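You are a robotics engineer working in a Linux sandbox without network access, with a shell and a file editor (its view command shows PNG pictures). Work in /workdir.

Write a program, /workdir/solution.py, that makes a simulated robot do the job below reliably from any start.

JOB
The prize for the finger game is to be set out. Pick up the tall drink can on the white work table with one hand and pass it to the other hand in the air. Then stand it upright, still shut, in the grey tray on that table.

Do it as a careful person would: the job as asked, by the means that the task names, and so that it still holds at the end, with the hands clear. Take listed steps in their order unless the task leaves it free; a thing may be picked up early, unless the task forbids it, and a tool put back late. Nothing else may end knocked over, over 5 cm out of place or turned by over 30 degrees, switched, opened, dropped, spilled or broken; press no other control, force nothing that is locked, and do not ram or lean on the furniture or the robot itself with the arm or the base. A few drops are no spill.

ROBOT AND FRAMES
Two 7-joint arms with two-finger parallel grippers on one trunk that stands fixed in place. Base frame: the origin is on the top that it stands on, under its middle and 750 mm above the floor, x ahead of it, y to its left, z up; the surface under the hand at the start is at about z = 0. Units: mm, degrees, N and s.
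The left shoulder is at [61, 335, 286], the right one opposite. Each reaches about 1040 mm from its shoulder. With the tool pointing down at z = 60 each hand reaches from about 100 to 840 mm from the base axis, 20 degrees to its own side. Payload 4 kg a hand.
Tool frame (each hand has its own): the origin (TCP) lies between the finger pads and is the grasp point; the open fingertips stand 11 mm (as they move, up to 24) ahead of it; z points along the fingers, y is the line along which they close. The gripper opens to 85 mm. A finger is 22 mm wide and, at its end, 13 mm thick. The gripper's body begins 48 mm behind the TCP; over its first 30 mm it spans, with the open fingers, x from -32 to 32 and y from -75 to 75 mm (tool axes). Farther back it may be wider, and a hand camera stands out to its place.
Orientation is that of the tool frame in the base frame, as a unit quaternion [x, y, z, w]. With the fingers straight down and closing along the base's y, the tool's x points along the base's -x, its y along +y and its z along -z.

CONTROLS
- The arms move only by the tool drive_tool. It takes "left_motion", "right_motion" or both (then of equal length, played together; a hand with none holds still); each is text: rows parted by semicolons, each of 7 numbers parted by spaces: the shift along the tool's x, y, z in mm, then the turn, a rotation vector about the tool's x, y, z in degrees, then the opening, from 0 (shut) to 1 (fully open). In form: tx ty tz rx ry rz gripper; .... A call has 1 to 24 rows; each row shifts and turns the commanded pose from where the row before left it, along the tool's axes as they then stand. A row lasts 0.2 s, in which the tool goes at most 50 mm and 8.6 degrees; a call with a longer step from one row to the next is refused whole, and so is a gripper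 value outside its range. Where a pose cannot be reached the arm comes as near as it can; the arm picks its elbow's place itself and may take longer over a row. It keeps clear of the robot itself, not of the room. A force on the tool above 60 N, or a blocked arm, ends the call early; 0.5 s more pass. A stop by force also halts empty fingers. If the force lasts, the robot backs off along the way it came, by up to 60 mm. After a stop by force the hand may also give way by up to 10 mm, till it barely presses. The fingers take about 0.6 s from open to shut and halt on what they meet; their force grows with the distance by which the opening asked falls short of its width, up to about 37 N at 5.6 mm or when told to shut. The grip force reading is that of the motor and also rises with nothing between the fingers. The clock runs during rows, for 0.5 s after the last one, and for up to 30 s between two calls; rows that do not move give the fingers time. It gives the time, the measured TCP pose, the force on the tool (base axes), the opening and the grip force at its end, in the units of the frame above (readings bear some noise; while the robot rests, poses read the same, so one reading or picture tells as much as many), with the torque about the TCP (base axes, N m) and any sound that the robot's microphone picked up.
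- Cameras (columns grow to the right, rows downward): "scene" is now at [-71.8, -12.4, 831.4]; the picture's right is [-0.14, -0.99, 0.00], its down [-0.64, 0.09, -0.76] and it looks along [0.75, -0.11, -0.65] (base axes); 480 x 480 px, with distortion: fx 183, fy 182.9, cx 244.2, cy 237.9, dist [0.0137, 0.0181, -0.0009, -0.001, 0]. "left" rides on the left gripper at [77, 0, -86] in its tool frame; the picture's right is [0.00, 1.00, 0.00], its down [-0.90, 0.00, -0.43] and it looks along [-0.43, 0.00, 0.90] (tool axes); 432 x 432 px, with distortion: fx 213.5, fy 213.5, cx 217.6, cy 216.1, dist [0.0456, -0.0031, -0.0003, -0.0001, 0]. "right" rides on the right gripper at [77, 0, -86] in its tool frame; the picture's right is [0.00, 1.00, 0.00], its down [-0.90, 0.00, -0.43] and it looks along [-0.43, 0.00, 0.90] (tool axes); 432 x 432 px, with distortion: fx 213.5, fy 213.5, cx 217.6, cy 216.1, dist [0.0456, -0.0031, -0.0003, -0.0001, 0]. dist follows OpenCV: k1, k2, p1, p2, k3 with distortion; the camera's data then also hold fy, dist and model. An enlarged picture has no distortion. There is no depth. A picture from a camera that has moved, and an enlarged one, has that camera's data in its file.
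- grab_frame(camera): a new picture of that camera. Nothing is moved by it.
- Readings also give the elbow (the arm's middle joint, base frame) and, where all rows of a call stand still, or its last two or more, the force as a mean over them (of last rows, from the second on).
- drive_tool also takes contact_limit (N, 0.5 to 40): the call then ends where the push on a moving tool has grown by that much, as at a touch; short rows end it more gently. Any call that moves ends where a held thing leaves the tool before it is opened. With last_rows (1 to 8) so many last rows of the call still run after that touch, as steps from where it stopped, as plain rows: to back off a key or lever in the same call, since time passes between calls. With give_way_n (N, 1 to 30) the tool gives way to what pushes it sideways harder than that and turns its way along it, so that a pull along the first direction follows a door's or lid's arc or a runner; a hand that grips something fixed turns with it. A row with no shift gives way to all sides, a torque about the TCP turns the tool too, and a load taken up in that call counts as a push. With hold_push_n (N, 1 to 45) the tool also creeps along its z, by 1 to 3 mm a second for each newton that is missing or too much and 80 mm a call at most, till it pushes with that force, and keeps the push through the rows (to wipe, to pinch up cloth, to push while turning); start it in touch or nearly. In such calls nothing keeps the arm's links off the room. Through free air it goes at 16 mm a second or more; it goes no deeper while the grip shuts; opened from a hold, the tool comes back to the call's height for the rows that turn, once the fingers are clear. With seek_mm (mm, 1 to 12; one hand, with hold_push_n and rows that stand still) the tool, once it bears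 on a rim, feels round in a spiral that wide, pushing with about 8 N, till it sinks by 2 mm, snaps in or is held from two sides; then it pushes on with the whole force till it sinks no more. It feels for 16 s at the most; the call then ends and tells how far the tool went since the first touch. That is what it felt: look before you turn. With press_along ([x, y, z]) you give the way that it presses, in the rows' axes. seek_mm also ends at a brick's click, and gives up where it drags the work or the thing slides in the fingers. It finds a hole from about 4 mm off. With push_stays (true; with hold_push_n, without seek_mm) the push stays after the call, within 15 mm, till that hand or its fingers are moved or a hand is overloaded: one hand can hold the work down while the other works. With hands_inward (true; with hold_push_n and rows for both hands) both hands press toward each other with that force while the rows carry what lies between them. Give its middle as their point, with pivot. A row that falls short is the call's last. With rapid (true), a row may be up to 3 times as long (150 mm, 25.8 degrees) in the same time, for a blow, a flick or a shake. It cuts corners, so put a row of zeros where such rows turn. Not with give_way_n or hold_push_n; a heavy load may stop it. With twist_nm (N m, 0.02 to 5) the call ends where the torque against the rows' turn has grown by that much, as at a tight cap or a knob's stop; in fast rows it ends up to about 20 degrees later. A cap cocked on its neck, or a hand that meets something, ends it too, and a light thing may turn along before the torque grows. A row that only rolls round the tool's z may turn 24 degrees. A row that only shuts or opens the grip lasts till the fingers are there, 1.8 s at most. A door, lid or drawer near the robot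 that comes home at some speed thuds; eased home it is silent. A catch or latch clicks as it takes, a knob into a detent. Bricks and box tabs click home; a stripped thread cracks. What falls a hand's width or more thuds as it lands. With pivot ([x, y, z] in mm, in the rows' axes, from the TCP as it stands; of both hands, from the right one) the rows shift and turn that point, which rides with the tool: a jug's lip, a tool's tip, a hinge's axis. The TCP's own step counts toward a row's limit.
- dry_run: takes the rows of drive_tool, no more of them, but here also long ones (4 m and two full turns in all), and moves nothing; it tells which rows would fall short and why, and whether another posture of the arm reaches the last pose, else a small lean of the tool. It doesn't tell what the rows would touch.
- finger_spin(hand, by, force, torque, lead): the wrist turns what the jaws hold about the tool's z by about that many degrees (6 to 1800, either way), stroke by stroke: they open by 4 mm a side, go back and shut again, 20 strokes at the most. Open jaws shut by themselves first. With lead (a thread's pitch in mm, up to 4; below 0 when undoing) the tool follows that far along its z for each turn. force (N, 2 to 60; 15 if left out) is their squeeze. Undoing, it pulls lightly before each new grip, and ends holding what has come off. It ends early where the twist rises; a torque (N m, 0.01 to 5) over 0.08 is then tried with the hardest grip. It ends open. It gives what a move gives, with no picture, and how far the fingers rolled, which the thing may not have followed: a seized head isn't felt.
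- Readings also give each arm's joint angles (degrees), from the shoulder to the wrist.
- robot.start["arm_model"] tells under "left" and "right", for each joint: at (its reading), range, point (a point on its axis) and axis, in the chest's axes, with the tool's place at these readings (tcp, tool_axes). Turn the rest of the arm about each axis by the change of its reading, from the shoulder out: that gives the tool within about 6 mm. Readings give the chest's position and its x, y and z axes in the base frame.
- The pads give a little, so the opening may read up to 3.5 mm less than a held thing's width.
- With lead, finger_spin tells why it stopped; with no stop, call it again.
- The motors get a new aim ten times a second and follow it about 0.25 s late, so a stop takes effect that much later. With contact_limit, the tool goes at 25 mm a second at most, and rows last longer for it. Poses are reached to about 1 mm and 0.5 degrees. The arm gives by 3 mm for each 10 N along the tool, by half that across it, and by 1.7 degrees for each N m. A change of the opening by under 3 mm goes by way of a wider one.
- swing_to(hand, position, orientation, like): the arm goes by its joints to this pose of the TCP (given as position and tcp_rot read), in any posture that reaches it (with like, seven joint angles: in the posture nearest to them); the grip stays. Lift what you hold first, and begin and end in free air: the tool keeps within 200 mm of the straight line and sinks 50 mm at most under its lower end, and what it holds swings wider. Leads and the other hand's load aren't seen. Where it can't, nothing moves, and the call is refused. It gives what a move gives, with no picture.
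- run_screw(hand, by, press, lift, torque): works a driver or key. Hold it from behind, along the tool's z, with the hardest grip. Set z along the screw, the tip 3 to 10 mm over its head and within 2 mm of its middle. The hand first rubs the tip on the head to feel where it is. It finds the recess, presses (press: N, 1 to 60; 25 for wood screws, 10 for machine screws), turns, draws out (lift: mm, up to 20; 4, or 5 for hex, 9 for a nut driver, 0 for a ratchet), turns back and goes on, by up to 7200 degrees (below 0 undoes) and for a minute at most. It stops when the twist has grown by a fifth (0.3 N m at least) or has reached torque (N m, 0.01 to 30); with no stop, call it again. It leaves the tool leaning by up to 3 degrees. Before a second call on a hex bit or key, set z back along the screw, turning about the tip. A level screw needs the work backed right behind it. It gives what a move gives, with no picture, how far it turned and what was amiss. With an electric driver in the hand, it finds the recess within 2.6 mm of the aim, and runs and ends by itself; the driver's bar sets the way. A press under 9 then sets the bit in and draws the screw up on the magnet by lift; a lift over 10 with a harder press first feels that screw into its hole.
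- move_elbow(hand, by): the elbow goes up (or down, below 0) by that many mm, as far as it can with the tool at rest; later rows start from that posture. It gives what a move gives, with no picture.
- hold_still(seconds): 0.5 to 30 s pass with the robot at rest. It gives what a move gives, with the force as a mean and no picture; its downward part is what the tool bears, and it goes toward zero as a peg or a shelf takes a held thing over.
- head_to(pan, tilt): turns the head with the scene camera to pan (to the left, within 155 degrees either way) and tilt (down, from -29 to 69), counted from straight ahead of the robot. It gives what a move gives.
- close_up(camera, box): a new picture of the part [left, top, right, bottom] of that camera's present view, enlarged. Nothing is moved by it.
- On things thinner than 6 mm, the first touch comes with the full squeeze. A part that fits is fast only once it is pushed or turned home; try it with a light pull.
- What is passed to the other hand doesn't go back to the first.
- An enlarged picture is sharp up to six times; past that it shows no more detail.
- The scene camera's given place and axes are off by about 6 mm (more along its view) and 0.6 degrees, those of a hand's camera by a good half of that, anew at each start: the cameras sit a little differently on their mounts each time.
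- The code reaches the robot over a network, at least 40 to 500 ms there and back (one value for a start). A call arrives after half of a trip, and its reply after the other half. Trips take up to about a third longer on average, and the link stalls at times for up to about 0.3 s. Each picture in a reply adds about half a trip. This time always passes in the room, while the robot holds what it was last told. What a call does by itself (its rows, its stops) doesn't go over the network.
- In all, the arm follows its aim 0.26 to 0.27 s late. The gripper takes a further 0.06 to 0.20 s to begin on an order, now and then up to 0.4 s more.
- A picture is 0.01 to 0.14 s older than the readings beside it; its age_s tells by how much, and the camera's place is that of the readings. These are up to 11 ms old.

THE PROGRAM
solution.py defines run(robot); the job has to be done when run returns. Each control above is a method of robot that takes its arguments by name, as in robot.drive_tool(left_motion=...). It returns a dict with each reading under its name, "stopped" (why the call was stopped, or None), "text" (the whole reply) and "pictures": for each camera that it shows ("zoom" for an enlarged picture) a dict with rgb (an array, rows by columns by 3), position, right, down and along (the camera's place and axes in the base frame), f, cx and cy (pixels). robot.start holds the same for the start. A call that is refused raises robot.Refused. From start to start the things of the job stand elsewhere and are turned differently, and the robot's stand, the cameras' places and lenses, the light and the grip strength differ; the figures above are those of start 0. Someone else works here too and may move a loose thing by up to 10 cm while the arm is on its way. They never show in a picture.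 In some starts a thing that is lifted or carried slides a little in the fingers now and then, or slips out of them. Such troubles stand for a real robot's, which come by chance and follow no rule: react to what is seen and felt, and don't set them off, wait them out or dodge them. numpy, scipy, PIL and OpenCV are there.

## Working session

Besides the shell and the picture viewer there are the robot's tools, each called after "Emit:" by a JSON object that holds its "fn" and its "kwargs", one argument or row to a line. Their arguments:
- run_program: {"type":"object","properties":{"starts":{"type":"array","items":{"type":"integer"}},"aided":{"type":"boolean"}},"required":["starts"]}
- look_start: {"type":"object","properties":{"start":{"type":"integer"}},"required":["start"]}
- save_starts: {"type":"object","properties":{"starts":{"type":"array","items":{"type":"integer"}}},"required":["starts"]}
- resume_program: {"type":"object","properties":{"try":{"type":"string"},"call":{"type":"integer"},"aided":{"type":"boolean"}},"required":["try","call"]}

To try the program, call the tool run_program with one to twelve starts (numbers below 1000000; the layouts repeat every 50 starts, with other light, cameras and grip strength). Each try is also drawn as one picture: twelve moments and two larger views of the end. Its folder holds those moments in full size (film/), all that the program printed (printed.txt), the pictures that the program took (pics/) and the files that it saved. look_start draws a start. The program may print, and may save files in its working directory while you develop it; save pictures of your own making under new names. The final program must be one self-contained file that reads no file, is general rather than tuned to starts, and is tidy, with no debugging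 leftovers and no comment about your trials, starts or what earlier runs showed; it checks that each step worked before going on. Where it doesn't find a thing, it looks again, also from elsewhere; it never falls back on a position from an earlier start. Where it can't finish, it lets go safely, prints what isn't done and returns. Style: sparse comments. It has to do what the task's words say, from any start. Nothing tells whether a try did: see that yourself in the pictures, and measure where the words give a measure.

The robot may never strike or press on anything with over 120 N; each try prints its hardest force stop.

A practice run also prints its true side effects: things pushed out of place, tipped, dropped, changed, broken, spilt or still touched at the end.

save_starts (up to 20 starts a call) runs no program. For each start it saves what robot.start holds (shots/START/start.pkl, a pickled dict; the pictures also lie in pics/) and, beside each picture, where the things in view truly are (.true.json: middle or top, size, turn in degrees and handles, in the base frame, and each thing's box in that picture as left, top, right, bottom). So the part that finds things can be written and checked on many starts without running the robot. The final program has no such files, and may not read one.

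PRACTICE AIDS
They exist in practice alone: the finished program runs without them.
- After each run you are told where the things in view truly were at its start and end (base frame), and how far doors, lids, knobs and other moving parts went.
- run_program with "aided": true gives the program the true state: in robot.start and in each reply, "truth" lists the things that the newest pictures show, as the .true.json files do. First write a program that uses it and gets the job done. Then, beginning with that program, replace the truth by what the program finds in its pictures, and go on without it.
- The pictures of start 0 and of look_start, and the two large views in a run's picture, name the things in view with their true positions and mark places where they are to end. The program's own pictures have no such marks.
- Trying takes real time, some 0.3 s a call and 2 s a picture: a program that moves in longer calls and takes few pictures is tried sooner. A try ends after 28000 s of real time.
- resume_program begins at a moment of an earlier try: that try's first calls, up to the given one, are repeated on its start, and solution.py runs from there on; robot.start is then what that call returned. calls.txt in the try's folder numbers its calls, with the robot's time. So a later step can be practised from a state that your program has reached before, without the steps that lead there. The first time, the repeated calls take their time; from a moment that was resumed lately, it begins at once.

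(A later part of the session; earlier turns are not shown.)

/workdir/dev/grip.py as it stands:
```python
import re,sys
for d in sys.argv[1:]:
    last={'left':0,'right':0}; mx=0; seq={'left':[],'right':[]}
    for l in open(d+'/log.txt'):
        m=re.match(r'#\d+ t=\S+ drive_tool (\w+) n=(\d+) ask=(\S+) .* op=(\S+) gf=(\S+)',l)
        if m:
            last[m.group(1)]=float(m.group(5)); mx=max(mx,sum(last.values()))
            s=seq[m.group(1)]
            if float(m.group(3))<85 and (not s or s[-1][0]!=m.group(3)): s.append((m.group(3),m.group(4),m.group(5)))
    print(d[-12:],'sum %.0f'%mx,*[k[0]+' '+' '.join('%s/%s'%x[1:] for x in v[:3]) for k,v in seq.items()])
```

Emit:
{"fn": "run_program", "kwargs": {
  "starts": [262,269,272,253,257,266,270,274,278,279,264,256]
}}

```text
start 262: the program ran to its end; ended at 122 s after 87 calls; force stops 0; side effects: none; picture: runs/015_start262/film.png
truly, at the start (base frame, mm): beer can middle [643.0, -230.0, 84.0], turned -64.0 degrees; print tray top [510.0, 111.0, 3.0], turned -90.0 degrees; printed block middle [385.0, 60.0, 11.0], turned -86.0 degrees; ring pull middle [644.0, -230.0, 165.0], turned -64.0 degrees; sponge middle [385.0, -335.0, 16.0]; kitchen scale middle [260.0, 260.0, 9.0], turned -90.0 degrees; printed gear middle [238.0, 25.0, 9.0], turned -73.0 degrees; tumbler middle [500.0, -450.0, 46.0], turned -90.0 degrees; printed gear middle [210.0, 70.0, 9.0], turned -90.0 degrees; kitchen scale tare button middle [174.0, 205.0, 19.0], slid to -0.0 (shut 0.0, open 2.0); printed gear middle [190.0, 18.0, 9.0], turned -56.0 degrees; scrap cup middle [340.0, -470.0, 33.0], turned -90.0 degrees; support scrap middle [357.0, -470.0, 10.0], turned -10.0 degrees; support scrap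 middle [332.0, -456.0, 10.0], turned -90.0 degrees; support scrap middle [332.0, -484.0, 10.0], turned -50.0 degrees; glue stick middle [530.0, -570.0, 49.0], turned -90.0 degrees
truly, at the end (base frame, mm): beer can middle [506.0, 109.0, 88.0], turned -13.0 degrees; print tray top [510.0, 111.0, 3.0], turned -90.0 degrees; ring pull middle [506.0, 110.0, 169.0], turned -13.0 degrees; kitchen scale middle [260.0, 260.0, 9.0], turned -90.0 degrees; printed block middle [385.0, 60.0, 11.0], turned -86.0 degrees; tumbler middle [500.0, -450.0, 46.0], turned -90.0 degrees; sponge middle [385.0, -335.0, 16.0]; kitchen scale tare button middle [174.0, 205.0, 19.0], slid to -0.0 (shut 0.0, open 2.0); hex key middle [250.0, 460.0, 3.0], turned -10.0 degrees; printed gear middle [210.0, 70.0, 9.0], turned -90.0 degrees; printed gear middle [238.0, 25.0, 9.0], turned -73.0 degrees; glue stick middle [530.0, -570.0, 49.0], turned -90.0 degrees; scrap cup middle [340.0, -470.0, 33.0], turned -90.0 degrees; printed gear middle [190.0, 18.0, 9.0], turned -56.0 degrees; pliers middle [238.0, -208.0, 8.0], turned -20.0 degrees
truly, parts that move: kitchen scale tare button slides from 0 (shut) to 2 (open) mm: -0 at the start, -0 to -0 on the way, -0 at the end
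The can was passed from the right hand to the left and stands in the tray.

start 269: the program ran to its end; ended at 186 s after 169 calls; force stops 0; side effects: none; picture: runs/015_start269/film.png
truly, at the start (base frame, mm): beer can middle [792.0, -66.0, 84.0], turned 90.0 degrees; print tray top [560.0, 161.0, 3.0], turned -90.0 degrees; sponge middle [435.0, -285.0, 16.0]; printed block middle [435.0, 110.0, 11.0], turned -86.0 degrees; tumbler middle [550.0, -400.0, 46.0], turned -90.0 degrees; kitchen scale middle [310.0, 310.0, 9.0], turned -90.0 degrees; scrap cup middle [390.0, -420.0, 33.0], turned -90.0 degrees; support scrap middle [382.0, -406.0, 10.0], turned -90.0 degrees; support scrap middle [407.0, -420.0, 10.0], turned -10.0 degrees; support scrap middle [382.0, -434.0, 10.0], turned -50.0 degrees; sanding block middle [260.0, -270.0, 15.0], turned 5.0 degrees; pliers middle [288.0, -157.0, 8.0], turned -20.0 degrees; printed gear middle [260.0, 120.0, 9.0], turned -90.0 degrees; printed gear middle [288.0, 75.0, 9.0], turned -73.0 degrees; glue stick middle [580.0, -520.0, 49.0], turned -90.0 degrees; hex key middle [300.0, 510.0, 3.0], turned -10.0 degrees
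truly, at the end (base frame, mm): beer can middle [574.0, 164.0, 88.0], turned 153.0 degrees; print tray top [560.0, 161.0, 3.0], turned -90.0 degrees; ring pull middle [574.0, 163.0, 169.0], turned 153.0 degrees; tumbler middle [550.0, -400.0, 46.0], turned -90.0 degrees; sponge middle [435.0, -285.0, 16.0]; kitchen scale middle [310.0, 310.0, 9.0], turned -90.0 degrees; printed block middle [435.0, 110.0, 11.0], turned -86.0 degrees; glue stick middle [580.0, -520.0, 49.0], turned -90.0 degrees; kitchen scale tare button middle [224.0, 255.0, 19.0], slid to -0.0 (shut 0.0, open 2.0); scrap cup middle [390.0, -420.0, 33.0], turned -90.0 degrees; printed gear middle [260.0, 120.0, 9.0], turned -90.0 degrees; printed gear middle [288.0, 75.0, 9.0], turned -73.0 degrees; hex key middle [300.0, 510.0, 3.0], turned -10.0 degrees; printed gear middle [240.0, 68.0, 9.0], turned -56.0 degrees; sanding block middle [260.0, -270.0, 15.0], turned 5.0 degrees; pliers middle [288.0, -157.0, 8.0], turned -20.0 degrees
truly, parts that move: kitchen scale tare button slides from 0 (shut) to 2 (open) mm: -0 at the start, -0 to -0 on the way, -0 at the end; bed cleaner bottle trigger turns from 0 (shut) to 20 (open) degrees: -0 at the start, -0 to -0 on the way, -0 at the end
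Taking it up again: the can slid so far that the right hand needs a new grip.
Taking it up again: the can slid so far that the right hand needs a new grip.
The can was passed from the right hand to the left and stands in the tray.

start 272: the program ran to its end; ended at 113 s after 85 calls; force stops 0; side effects: none; picture: runs/015_start272/film.png
truly, at the start (base frame, mm): beer can middle [826.0, 9.0, 84.0], turned 96.0 degrees; print tray top [510.0, 161.0, 3.0], turned -90.0 degrees; printed block middle [385.0, 110.0, 11.0], turned -86.0 degrees; sponge middle [385.0, -285.0, 16.0]; kitchen scale middle [260.0, 310.0, 9.0], turned -90.0 degrees; pliers middle [238.0, -157.0, 8.0], turned -20.0 degrees; printed gear middle [238.0, 75.0, 9.0], turned -73.0 degrees; printed gear middle [210.0, 120.0, 9.0], turned -90.0 degrees; tumbler middle [500.0, -400.0, 46.0], turned -90.0 degrees; kitchen scale tare button middle [174.0, 255.0, 19.0], slid to -0.0 (shut 0.0, open 2.0); sanding block middle [210.0, -270.0, 15.0], turned 5.0 degrees; printed gear middle [190.0, 68.0, 9.0], turned -56.0 degrees; scrap cup middle [340.0, -420.0, 33.0], turned -90.0 degrees; support scrap middle [357.0, -420.0, 10.0], turned -10.0 degrees
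truly, at the end (base frame, mm): beer can middle [520.0, 160.0, 88.0], turned 155.0 degrees; print tray top [510.0, 161.0, 3.0], turned -90.0 degrees; ring pull middle [520.0, 159.0, 169.0], turned 155.0 degrees; tumbler middle [500.0, -400.0, 46.0], turned -90.0 degrees; kitchen scale middle [260.0, 310.0, 9.0], turned -90.0 degrees; printed block middle [385.0, 110.0, 11.0], turned -86.0 degrees; sponge middle [385.0, -285.0, 16.0]; glue stick middle [530.0, -520.0, 49.0], turned -90.0 degrees; kitchen scale tare button middle [174.0, 255.0, 19.0], slid to -0.0 (shut 0.0, open 2.0); printed gear middle [210.0, 120.0, 9.0], turned -90.0 degrees; hex key middle [250.0, 510.0, 3.0], turned -10.0 degrees; printed gear middle [238.0, 75.0, 9.0], turned -73.0 degrees; support scrap middle [357.0, -420.0, 10.0], turned -10.0 degrees; scrap cup middle [340.0, -420.0, 33.0], turned -90.0 degrees; printed gear middle [190.0, 68.0, 9.0], turned -56.0 degrees; bed cleaner bottle middle [490.0, -660.0, 112.0], turned 70.0 degrees
truly, parts that move: kitchen scale tare button slides from 0 (shut) to 2 (open) mm: -0 at the start, -0 to -0 on the way, -0 at the end; bed cleaner bottle trigger turns from 0 (shut) to 20 (open) degrees: -0 at the start, -0 to -0 on the way, -0 at the end
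The can was passed from the right hand to the left and stands in the tray.

start 253: the program ran to its end; ended at 119 s after 88 calls; force stops 0; side effects: none; picture: runs/015_start253/film.png
truly, at the start (base frame, mm): beer can middle [743.0, -289.0, 84.0], turned -140.0 degrees; print tray top [510.0, 111.0, 3.0], turned -90.0 degrees; printed block middle [385.0, 60.0, 11.0], turned -86.0 degrees; sponge middle [385.0, -335.0, 16.0]; tumbler middle [500.0, -450.0, 46.0], turned -90.0 degrees; printed gear middle [238.0, 25.0, 9.0], turned -73.0 degrees; scrap cup middle [340.0, -470.0, 33.0], turned -90.0 degrees; kitchen scale middle [260.0, 260.0, 9.0], turned -90.0 degrees; support scrap middle [357.0, -470.0, 10.0], turned -10.0 degrees; printed gear middle [210.0, 70.0, 9.0], turned -90.0 degrees; pliers middle [238.0, -207.0, 8.0], turned -20.0 degrees; support scrap middle [332.0, -484.0, 10.0], turned -50.0 degrees; sanding block middle [210.0, -320.0, 15.0], turned 5.0 degrees; printed gear middle [190.0, 18.0, 9.0], turned -56.0 degrees; kitchen scale tare button middle [174.0, 205.0, 19.0], slid to -0.0 (shut 0.0, open 2.0); glue stick middle [530.0, -570.0, 49.0], turned -90.0 degrees
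truly, at the end (base frame, mm): beer can middle [513.0, 110.0, 88.0], turned -75.0 degrees; print tray top [510.0, 111.0, 3.0], turned -90.0 degrees; ring pull middle [514.0, 110.0, 169.0], turned -75.0 degrees; kitchen scale middle [260.0, 260.0, 9.0], turned -90.0 degrees; printed block middle [385.0, 60.0, 11.0], turned -86.0 degrees; tumbler middle [500.0, -450.0, 46.0], turned -90.0 degrees; sponge middle [385.0, -335.0, 16.0]; kitchen scale tare button middle [174.0, 205.0, 19.0], slid to -0.0 (shut 0.0, open 2.0); hex key middle [250.0, 460.0, 3.0], turned -10.0 degrees; printed gear middle [210.0, 70.0, 9.0], turned -90.0 degrees; printed gear middle [238.0, 25.0, 9.0], turned -73.0 degrees; glue stick middle [530.0, -570.0, 49.0], turned -90.0 degrees; scrap cup middle [340.0, -470.0, 33.0], turned -90.0 degrees; printed gear middle [190.0, 18.0, 9.0], turned -56.0 degrees
truly, parts that move: kitchen scale tare button slides from 0 (shut) to 2 (open) mm: -0 at the start, -0 to -0 on the way, -0 at the end; bed cleaner bottle trigger turns from 0 (shut) to 20 (open) degrees: -0 at the start, -0 to -0 on the way, -0 at the end
The can was passed from the right hand to the left and stands in the tray.

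start 257: the program ran to its end; ended at 107 s after 85 calls; force stops 0; side effects: none; picture: runs/015_start257/film.png
truly, at the start (base frame, mm): beer can middle [874.0, -177.0, 84.0], turned -9.0 degrees; print tray top [510.0, 161.0, 3.0], turned -90.0 degrees; printed block middle [385.0, 110.0, 11.0], turned -86.0 degrees; sponge middle [385.0, -285.0, 16.0]; pliers middle [238.0, -158.0, 8.0], turned -20.0 degrees; tumbler middle [500.0, -400.0, 46.0], turned -90.0 degrees; printed gear middle [238.0, 75.0, 9.0], turned -73.0 degrees; sanding block middle [210.0, -270.0, 15.0], turned 5.0 degrees; kitchen scale middle [260.0, 310.0, 9.0], turned -90.0 degrees; printed gear middle [210.0, 120.0, 9.0], turned -90.0 degrees; scrap cup middle [340.0, -420.0, 33.0], turned -90.0 degrees; support scrap middle [357.0, -420.0, 10.0], turned -10.0 degrees; printed gear middle [190.0, 68.0, 9.0], turned -56.0 degrees; kitchen scale tare button middle [174.0, 255.0, 19.0], slid to -0.0 (shut 0.0, open 2.0); support scrap middle [332.0, -434.0, 10.0], turned -50.0 degrees
truly, at the end (base frame, mm): beer can middle [509.0, 163.0, 88.0], turned 64.0 degrees; print tray top [510.0, 161.0, 3.0], turned -90.0 degrees; ring pull middle [508.0, 164.0, 169.0], turned 64.0 degrees; kitchen scale middle [260.0, 310.0, 9.0], turned -90.0 degrees; tumbler middle [500.0, -400.0, 46.0], turned -90.0 degrees; printed block middle [385.0, 110.0, 11.0], turned -86.0 degrees; sponge middle [385.0, -285.0, 16.0]; kitchen scale tare button middle [174.0, 255.0, 19.0], slid to -0.0 (shut 0.0, open 2.0); glue stick middle [530.0, -520.0, 49.0], turned -90.0 degrees; hex key middle [250.0, 510.0, 3.0], turned -10.0 degrees; printed gear middle [210.0, 120.0,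 9.0], turned -90.0 degrees; printed gear middle [238.0, 75.0, 9.0], turned -73.0 degrees; support scrap middle [357.0, -420.0, 10.0], turned -10.0 degrees; scrap cup middle [340.0, -420.0, 33.0], turned -90.0 degrees; printed gear middle [190.0, 68.0, 9.0], turned -56.0 degrees; bed cleaner bottle middle [490.0, -660.0, 112.0], turned 70.0 degrees
truly, parts that move: kitchen scale tare button slides from 0 (shut) to 2 (open) mm: -0 at the start, -0 to -0 on the way, -0 at the end; bed cleaner bottle trigger turns from 0 (shut) to 20 (open) degrees: -0 at the start, -0 to -0 on the way, -0 at the end
The can was passed from the right hand to the left and stands in the tray.

start 266: the program ran to its end; ended at 120 s after 86 calls; force stops 0; side effects: none; picture: runs/015_start266/film.png
truly, at the start (base frame, mm): beer can middle [790.0, 35.0, 84.0], turned -3.0 degrees; print tray top [587.0, 105.0, 3.0], turned -123.0 degrees; printed block middle [385.0, 160.0, 11.0], turned -86.0 degrees; sponge middle [385.0, -235.0, 16.0]; pliers middle [238.0, -108.0, 8.0], turned -20.0 degrees; tumbler middle [500.0, -350.0, 46.0], turned -90.0 degrees; kitchen scale middle [260.0, 360.0, 9.0], turned -90.0 degrees; sanding block middle [210.0, -220.0, 15.0], turned 5.0 degrees; printed gear middle [238.0, 125.0, 9.0], turned -73.0 degrees; scrap cup middle [340.0, -370.0, 33.0], turned -90.0 degrees; ring pull middle [790.0, 36.0, 165.0], turned -3.0 degrees; printed gear middle [210.0, 170.0, 9.0], turned -90.0 degrees; support scrap middle [357.0, -370.0, 10.0], turned -10.0 degrees; kitchen scale tare button middle [174.0, 305.0, 19.0], slid to -0.0 (shut 0.0, open 2.0); support scrap middle [332.0, -384.0, 10.0], turned -50.0 degrees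; printed gear middle [190.0, 118.0, 9.0], turned -56.0 degrees
truly, at the end (base frame, mm): beer can middle [593.0, 109.0, 88.0], turned 55.0 degrees; print tray top [587.0, 105.0, 3.0], turned -123.0 degrees; ring pull middle [593.0, 109.0, 169.0], turned 55.0 degrees; tumbler middle [500.0, -350.0, 46.0], turned -90.0 degrees; printed block middle [385.0, 160.0, 11.0], turned -86.0 degrees; glue stick middle [530.0, -470.0, 49.0], turned -90.0 degrees; sponge middle [385.0, -235.0, 16.0]; scrap cup middle [340.0, -370.0, 33.0], turned -90.0 degrees; kitchen scale middle [260.0, 360.0, 9.0], turned -90.0 degrees; printed gear middle [238.0, 125.0, 9.0], turned -73.0 degrees; bed cleaner bottle middle [490.0, -610.0, 112.0], turned 70.0 degrees; printed gear middle [210.0, 170.0, 9.0], turned -90.0 degrees; bed cleaner bottle trigger middle [479.0, -639.0, 180.0], turned to -0.0 degrees (shut 0.0, open 20.0); kitchen scale tare button middle [174.0, 305.0, 19.0], slid to -0.0 (shut 0.0, open 2.0); printed gear middle [190.0, 118.0, 9.0], turned -56.0 degrees
truly, parts that move: kitchen scale tare button slides from 0 (shut) to 2 (open) mm: -0 at the start, -0 to -0 on the way, -0 at the end; bed cleaner bottle trigger turns from 0 (shut) to 20 (open) degrees: -0 at the start, -0 to -0 on the way, -0 at the end
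The can was passed from the right hand to the left and stands in the tray.

start 270: the program ran to its end; ended at 116 s after 88 calls; force stops 0; side effects: none; picture: runs/015_start270/film.png
truly, at the start (base frame, mm): beer can middle [783.0, 63.0, 84.0], turned -15.0 degrees; print tray top [593.0, 126.0, 3.0], turned 87.0 degrees; printed block middle [435.0, 160.0, 11.0], turned -86.0 degrees; kitchen scale middle [310.0, 360.0, 9.0], turned -90.0 degrees; sponge middle [435.0, -235.0, 16.0]; kitchen scale tare button middle [224.0, 305.0, 19.0], slid to -0.0 (shut 0.0, open 2.0); printed gear middle [260.0, 170.0, 9.0], turned -90.0 degrees; printed gear middle [288.0, 125.0, 9.0], turned -73.0 degrees; sanding block middle [260.0, -220.0, 15.0], turned 5.0 degrees; scrap cup middle [390.0, -370.0, 33.0], turned -90.0 degrees; pliers middle [288.0, -108.0, 8.0], turned -20.0 degrees; tumbler middle [550.0, -350.0, 46.0], turned -90.0 degrees; support scrap middle [382.0, -356.0, 10.0], turned -90.0 degrees; printed gear middle [240.0, 118.0, 9.0], turned -56.0 degrees; support scrap middle [407.0, -370.0, 10.0], turned -10.0 degrees; hex key middle [300.0, 560.0, 3.0], turned -10.0 degrees
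truly, at the end (base frame, mm): beer can middle [594.0, 127.0, 88.0], turned 46.0 degrees; print tray top [593.0, 126.0, 3.0], turned 87.0 degrees; ring pull middle [594.0, 127.0, 169.0], turned 46.0 degrees; tumbler middle [550.0, -350.0, 46.0], turned -90.0 degrees; printed block middle [435.0, 160.0, 11.0], turned -86.0 degrees; sponge middle [435.0, -235.0, 16.0]; glue stick middle [580.0, -470.0, 49.0], turned -90.0 degrees; scrap cup middle [390.0, -370.0, 33.0], turned -90.0 degrees; kitchen scale middle [310.0, 360.0, 9.0], turned -90.0 degrees; printed gear middle [288.0, 125.0, 9.0], turned -73.0 degrees; printed gear middle [260.0, 170.0, 9.0], turned -90.0 degrees; kitchen scale tare button middle [224.0, 305.0, 19.0], slid to -0.0 (shut 0.0, open 2.0); printed gear middle [240.0, 118.0, 9.0], turned -56.0 degrees; bed cleaner bottle middle [540.0, -610.0, 112.0], turned 70.0 degrees; bed cleaner bottle trigger middle [529.0, -639.0, 180.0], turned to -0.0 degrees (shut 0.0, open 20.0); sanding block middle [260.0, -220.0, 15.0], turned 5.0 degrees
truly, parts that move: kitchen scale tare button slides from 0 (shut) to 2 (open) mm: -0 at the start, -0 to -0 on the way, -0 at the end; bed cleaner bottle trigger turns from 0 (shut) to 20 (open) degrees: -0 at the start, -0 to -0 on the way, -0 at the end
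The can was passed from the right hand to the left and stands in the tray.

start 274: the program ran to its end; ended at 109 s after 86 calls; force stops 0; side effects: none; picture: runs/015_start274/film.png
truly, at the start (base frame, mm): beer can middle [601.0, -274.0, 84.0], turned 145.0 degrees; print tray top [510.0, 161.0, 3.0], turned -90.0 degrees; ring pull middle [601.0, -275.0, 165.0], turned 145.0 degrees; sponge middle [385.0, -285.0, 16.0]; tumbler middle [500.0, -400.0, 46.0], turned -90.0 degrees; printed block middle [385.0, 110.0, 11.0], turned -86.0 degrees; scrap cup middle [340.0, -420.0, 33.0], turned -90.0 degrees; support scrap middle [357.0, -420.0, 10.0], turned -10.0 degrees; support scrap middle [332.0, -406.0, 10.0], turned -90.0 degrees; printed gear middle [238.0, 75.0, 9.0], turned -73.0 degrees; glue stick middle [530.0, -520.0, 49.0], turned -90.0 degrees; support scrap middle [332.0, -434.0, 10.0], turned -50.0 degrees; printed gear middle [210.0, 120.0, 9.0], turned -90.0 degrees; sanding block middle [210.0, -270.0, 15.0], turned 5.0 degrees; pliers middle [238.0, -158.0, 8.0], turned -20.0 degrees; printed gear middle [190.0, 68.0, 9.0], turned -56.0 degrees
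truly, at the end (base frame, mm): beer can middle [511.0, 161.0, 88.0], turned -158.0 degrees; print tray top [510.0, 161.0, 3.0], turned -90.0 degrees; ring pull middle [511.0, 160.0, 169.0], turned -158.0 degrees; tumbler middle [500.0, -400.0, 46.0], turned -90.0 degrees; kitchen scale middle [260.0, 310.0, 9.0], turned -90.0 degrees; printed block middle [385.0, 110.0, 11.0], turned -86.0 degrees; sponge middle [385.0, -285.0, 16.0]; kitchen scale tare button middle [174.0, 255.0, 19.0], slid to -0.0 (shut 0.0, open 2.0); glue stick middle [530.0, -520.0, 49.0], turned -90.0 degrees; hex key middle [250.0, 510.0, 3.0], turned -10.0 degrees; printed gear middle [210.0, 120.0, 9.0], turned -90.0 degrees; printed gear middle [238.0, 75.0, 9.0], turned -73.0 degrees; scrap cup middle [340.0, -420.0, 33.0], turned -90.0 degrees; printed gear middle [190.0, 68.0, 9.0], turned -56.0 degrees; bed cleaner bottle middle [490.0, -660.0, 112.0], turned 70.0 degrees
truly, parts that move: kitchen scale tare button slides from 0 (shut) to 2 (open) mm: -0 at the start, -0 to -0 on the way, -0 at the end; bed cleaner bottle trigger turns from 0 (shut) to 20 (open) degrees: -0 at the start, -0 to -0 on the way, -0 at the end
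The can was passed from the right hand to the left and stands in the tray.

start 278: the program ran to its end; ended at 121 s after 86 calls; force stops 0; side effects: none; picture: runs/015_start278/film.png
truly, at the start (base frame, mm): beer can middle [703.0, -132.0, 84.0], turned -60.0 degrees; print tray top [510.0, 161.0, 3.0], turned -90.0 degrees; sponge middle [385.0, -285.0, 16.0]; ring pull middle [704.0, -132.0, 165.0], turned -60.0 degrees; printed block middle [385.0, 110.0, 11.0], turned -86.0 degrees; pliers middle [238.0, -158.0, 8.0], turned -20.0 degrees; tumbler middle [500.0, -400.0, 46.0], turned -90.0 degrees; kitchen scale middle [260.0, 310.0, 9.0], turned -90.0 degrees; sanding block middle [210.0, -270.0, 15.0], turned 5.0 degrees; scrap cup middle [340.0, -420.0, 33.0], turned -90.0 degrees; support scrap middle [357.0, -420.0, 10.0], turned -10.0 degrees; support scrap middle [332.0, -434.0, 10.0], turned -50.0 degrees; printed gear middle [238.0, 75.0, 9.0], turned -73.0 degrees; kitchen scale tare button middle [174.0, 255.0, 19.0], slid to -0.0 (shut 0.0, open 2.0); printed gear middle [210.0, 120.0, 9.0], turned -90.0 degrees; printed gear middle [190.0, 68.0, 9.0], turned -56.0 degrees
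truly, at the end (base frame, mm): beer can middle [505.0, 171.0, 88.0], turned -4.0 degrees; print tray top [510.0, 161.0, 3.0], turned -90.0 degrees; ring pull middle [505.0, 172.0, 169.0], turned -4.0 degrees; kitchen scale middle [260.0, 310.0, 9.0], turned -90.0 degrees; tumbler middle [500.0, -400.0, 46.0], turned -90.0 degrees; printed block middle [385.0, 110.0, 11.0], turned -86.0 degrees; sponge middle [385.0, -285.0, 16.0]; kitchen scale tare button middle [174.0, 255.0, 19.0], slid to -0.0 (shut 0.0, open 2.0); glue stick middle [530.0, -520.0, 49.0], turned -90.0 degrees; hex key middle [250.0, 510.0, 3.0], turned -10.0 degrees; printed gear middle [210.0, 120.0, 9.0], turned -90.0 degrees; printed gear middle [238.0, 75.0, 9.0], turned -73.0 degrees; support scrap middle [357.0, -420.0, 10.0], turned -10.0 degrees; scrap cup middle [340.0, -420.0, 33.0], turned -90.0 degrees; printed gear middle [190.0, 68.0, 9.0], turned -56.0 degrees
truly, parts that move: kitchen scale tare button slides from 0 (shut) to 2 (open) mm: -0 at the start, -0 to -0 on the way, -0 at the end; bed cleaner bottle trigger turns from 0 (shut) to 20 (open) degrees: -0 at the start, -0 to -0 on the way, -0 at the end
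The can was passed from the right hand to the left and stands in the tray.

start 279: the program ran to its end; ended at 108 s after 90 calls; force stops 0; side effects: none; picture: runs/015_start279/film.png
truly, at the start (base frame, mm): beer can middle [762.0, -83.0, 84.0], turned -39.0 degrees; print tray top [510.0, 161.0, 3.0], turned -90.0 degrees; printed block middle [385.0, 110.0, 11.0], turned -86.0 degrees; kitchen scale middle [260.0, 310.0, 9.0], turned -90.0 degrees; sponge middle [385.0, -285.0, 16.0]; printed gear middle [238.0, 75.0, 9.0], turned -73.0 degrees; ring pull middle [762.0, -82.0, 165.0], turned -39.0 degrees; printed gear middle [210.0, 120.0, 9.0], turned -90.0 degrees; pliers middle [238.0, -157.0, 8.0], turned -20.0 degrees; tumbler middle [500.0, -400.0, 46.0], turned -90.0 degrees; sanding block middle [210.0, -270.0, 15.0], turned 5.0 degrees; printed gear middle [190.0, 68.0, 9.0], turned -56.0 degrees; hex key middle [250.0, 510.0, 3.0], turned -10.0 degrees; scrap cup middle [340.0, -420.0, 33.0], turned -90.0 degrees; support scrap middle [357.0, -420.0, 10.0], turned -10.0 degrees; support scrap middle [332.0, -434.0, 10.0], turned -50.0 degrees
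truly, at the end (base frame, mm): beer can middle [519.0, 167.0, 88.0], turned 20.0 degrees; print tray top [510.0, 161.0, 3.0], turned -90.0 degrees; ring pull middle [519.0, 167.0, 169.0], turned 20.0 degrees; tumbler middle [500.0, -400.0, 46.0], turned -90.0 degrees; kitchen scale middle [260.0, 310.0, 9.0], turned -90.0 degrees; printed block middle [385.0, 110.0, 11.0], turned -86.0 degrees; sponge middle [385.0, -285.0, 16.0]; kitchen scale tare button middle [174.0, 255.0, 19.0], slid to -0.0 (shut 0.0, open 2.0); glue stick middle [530.0, -520.0, 49.0], turned -90.0 degrees; hex key middle [250.0, 510.0, 3.0], turned -10.0 degrees; printed gear middle [210.0, 120.0, 9.0], turned -90.0 degrees; printed gear middle [238.0, 75.0, 9.0], turned -73.0 degrees; scrap cup middle [340.0, -420.0, 33.0], turned -90.0 degrees; printed gear middle [190.0, 68.0, 9.0], turned -56.0 degrees
truly, parts that move: bed cleaner bottle trigger turns from 0 (shut) to 20 (open) degrees: -0 at the start, -0 to -0 on the way, -0 at the end; kitchen scale tare button slides from 0 (shut) to 2 (open) mm: -0 at the start, -0 to -0 on the way, -0 at the end
The can was passed from the right hand to the left and stands in the tray.

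start 264: the program ran to its end; ended at 113 s after 83 calls; force stops 0; side effects: none; picture: runs/015_start264/film.png
truly, at the start (base frame, mm): beer can middle [805.0, -183.0, 84.0], turned 67.0 degrees; print tray top [532.0, 0.0, 3.0], turned 92.0 degrees; tumbler middle [500.0, -400.0, 46.0], turned -90.0 degrees; sponge middle [385.0, -285.0, 16.0]; printed block middle [385.0, 110.0, 11.0], turned -86.0 degrees; scrap cup middle [340.0, -420.0, 33.0], turned -90.0 degrees; support scrap middle [357.0, -420.0, 10.0], turned -10.0 degrees; support scrap middle [332.0, -406.0, 10.0], turned -90.0 degrees; glue stick middle [530.0, -520.0, 49.0], turned -90.0 degrees; support scrap middle [332.0, -434.0, 10.0], turned -50.0 degrees; printed gear middle [238.0, 75.0, 9.0], turned -73.0 degrees; sanding block middle [210.0, -270.0, 15.0], turned 5.0 degrees; printed gear middle [210.0, 120.0, 9.0], turned -90.0 degrees; ring pull middle [804.0, -183.0, 165.0], turned 67.0 degrees; printed gear middle [190.0, 68.0, 9.0], turned -56.0 degrees; kitchen scale middle [260.0, 310.0, 9.0], turned -90.0 degrees
truly, at the end (base frame, mm): beer can middle [528.0, -8.0, 88.0], turned 125.0 degrees; print tray top [532.0, 0.0, 3.0], turned 92.0 degrees; ring pull middle [527.0, -8.0, 169.0], turned 125.0 degrees; printed block middle [385.0, 110.0, 11.0], turned -86.0 degrees; tumbler middle [500.0, -400.0, 46.0], turned -90.0 degrees; printed gear middle [238.0, 75.0, 9.0], turned -73.0 degrees; printed gear middle [210.0, 120.0, 9.0], turned -90.0 degrees; kitchen scale middle [260.0, 310.0, 9.0], turned -90.0 degrees; printed gear middle [190.0, 68.0, 9.0], turned -56.0 degrees; glue stick middle [530.0, -520.0, 49.0], turned -90.0 degrees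; kitchen scale tare button middle [174.0, 255.0, 19.0], slid to -0.0 (shut 0.0, open 2.0); sponge middle [385.0, -285.0, 16.0]; pliers middle [238.0, -158.0, 8.0], turned -20.0 degrees
truly, parts that move: kitchen scale tare button slides from 0 (shut) to 2 (open) mm: -0 at the start, -0 to -0 on the way, -0 at the end; bed cleaner bottle trigger turns from 0 (shut) to 20 (open) degrees: -0 at the start, -0 to -0 on the way, -0 at the end
The can was passed from the right hand to the left and stands in the tray.

start 256: the program ran to its end; ended at 129 s after 85 calls; force stops 0; side effects: none; picture: runs/015_start256/film.png
truly, at the start (base frame, mm): beer can middle [642.0, -195.0, 84.0], turned -149.0 degrees; print tray top [569.0, 80.0, 3.0], turned 76.0 degrees; ring pull middle [642.0, -196.0, 165.0], turned -149.0 degrees; tumbler middle [500.0, -350.0, 46.0], turned -90.0 degrees; sponge middle [385.0, -235.0, 16.0]; scrap cup middle [340.0, -370.0, 33.0], turned -90.0 degrees; printed block middle [385.0, 160.0, 11.0], turned -86.0 degrees; glue stick middle [530.0, -470.0, 49.0], turned -90.0 degrees; support scrap middle [357.0, -370.0, 10.0], turned -10.0 degrees; support scrap middle [332.0, -356.0, 10.0], turned -90.0 degrees; support scrap middle [332.0, -384.0, 10.0], turned -50.0 degrees; printed gear middle [238.0, 125.0, 9.0], turned -73.0 degrees; sanding block middle [210.0, -220.0, 15.0], turned 5.0 degrees; bed cleaner bottle trigger middle [479.0, -639.0, 180.0], turned to -0.0 degrees (shut 0.0, open 20.0); printed gear middle [210.0, 170.0, 9.0], turned -90.0 degrees; bed cleaner bottle middle [490.0, -610.0, 112.0], turned 70.0 degrees
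truly, at the end (base frame, mm): beer can middle [573.0, 76.0, 88.0], turned -90.0 degrees; print tray top [569.0, 80.0, 3.0], turned 76.0 degrees; ring pull middle [574.0, 76.0, 169.0], turned -90.0 degrees; tumbler middle [500.0, -350.0, 46.0], turned -90.0 degrees; printed block middle [385.0, 160.0, 11.0], turned -86.0 degrees; glue stick middle [530.0, -470.0, 49.0], turned -90.0 degrees; sponge middle [385.0, -235.0, 16.0]; scrap cup middle [340.0, -370.0, 33.0], turned -90.0 degrees; support scrap middle [357.0, -370.0, 10.0], turned -10.0 degrees; printed gear middle [238.0, 125.0, 9.0], turned -73.0 degrees; kitchen scale middle [260.0, 360.0, 9.0], turned -90.0 degrees; bed cleaner bottle trigger middle [479.0, -639.0, 180.0], turned to -0.0 degrees (shut 0.0, open 20.0); bed cleaner bottle middle [490.0, -610.0, 112.0], turned 70.0 degrees; printed gear middle [210.0, 170.0, 9.0], turned -90.0 degrees; printed gear middle [190.0, 118.0, 9.0], turned -56.0 degrees; kitchen scale tare button middle [174.0, 305.0, 19.0], slid to -0.0 (shut 0.0, open 2.0)
truly, parts that move: bed cleaner bottle trigger turns from 0 (shut) to 20 (open) degrees: -0 at the start, -0 to -0 on the way, -0 at the end; kitchen scale tare button slides from 0 (shut) to 2 (open) mm: -0 at the start, -0 to -0 on the way, -0 at the end
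The can was passed from the right hand to the left and stands in the tray.
```

```bash
cd /workdir/dev && python sum.py ../runs/015_* 2>&1 | tail -40; python grip.py ../runs/015_* 2>&1 | tail -20; cat build.sh
```

```text
015_start253 gf32 | 
015_start256 gf31 | 
015_start257 gf40 | 
015_start262 gf24 | 
015_start264 gf31 | 
015_start266 gf35 | 
015_start269 gf27 | PRINT Taking it up again: the can slid so far that the right hand needs a new grip. | PRINT Taking it up again: the can slid so far that the right hand needs a new grip.
015_start270 gf24 | 
015_start272 gf28 | 
015_start274 gf38 | 
015_start278 gf21 | 
015_start279 gf31 | 
015_start253 sum 50 l 65.1/10.4 64.5/19.0 64.8/31.3 r 65.5/12.7 65.5/19.4 64.7/31.6
015_start256 sum 53 l 65.0/13.7 63.9/24.7 r 65.2/15.6 64.5/31.3
015_start257 sum 59 l 64.8/19.9 r 64.5/19.6 64.2/38.8
015_start262 sum 45 l 64.4/6.3 63.9/14.0 63.9/22.6 r 64.1/7.0 63.6/15.5 63.6/22.7
015_start264 sum 53 l 64.8/10.0 64.2/18.2 64.2/29.7 r 65.8/12.5 65.4/23.0
015_start266 sum 57 l 63.8/10.7 63.3/22.4 r 65.5/17.7 65.1/34.6
015_start269 sum 52 l 64.5/8.0 64.1/15.0 64.1/26.1 r 64.4/8.5 64.0/14.9 64.0/25.7
015_start270 sum 44 l 64.4/11.6 64.4/22.5 r 64.8/11.3 64.4/22.5
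015_start272 sum 49 l 64.4/10.4 63.9/22.2 r 65.4/14.0 65.0/27.6
015_start274 sum 61 l 63.7/8.8 63.2/23.2 r 64.5/16.0 64.4/38.2
015_start278 sum 40 l 63.3/7.7 63.3/19.9 63.3/19.7 r 64.7/10.0 64.7/20.2 64.7/19.9
015_start279 sum 50 l 64.1/8.3 63.6/18.8 63.6/30.8 r 64.0/8.7 63.6/19.2 63.6/31.2
#!/bin/sh
cd /workdir/dev; cat vision.py control.py "$@" > ../solution.py; python -m pyflakes ../solution.py 2>/dev/null; python -c "import ast;ast.parse(open('../solution.py').read())"
```

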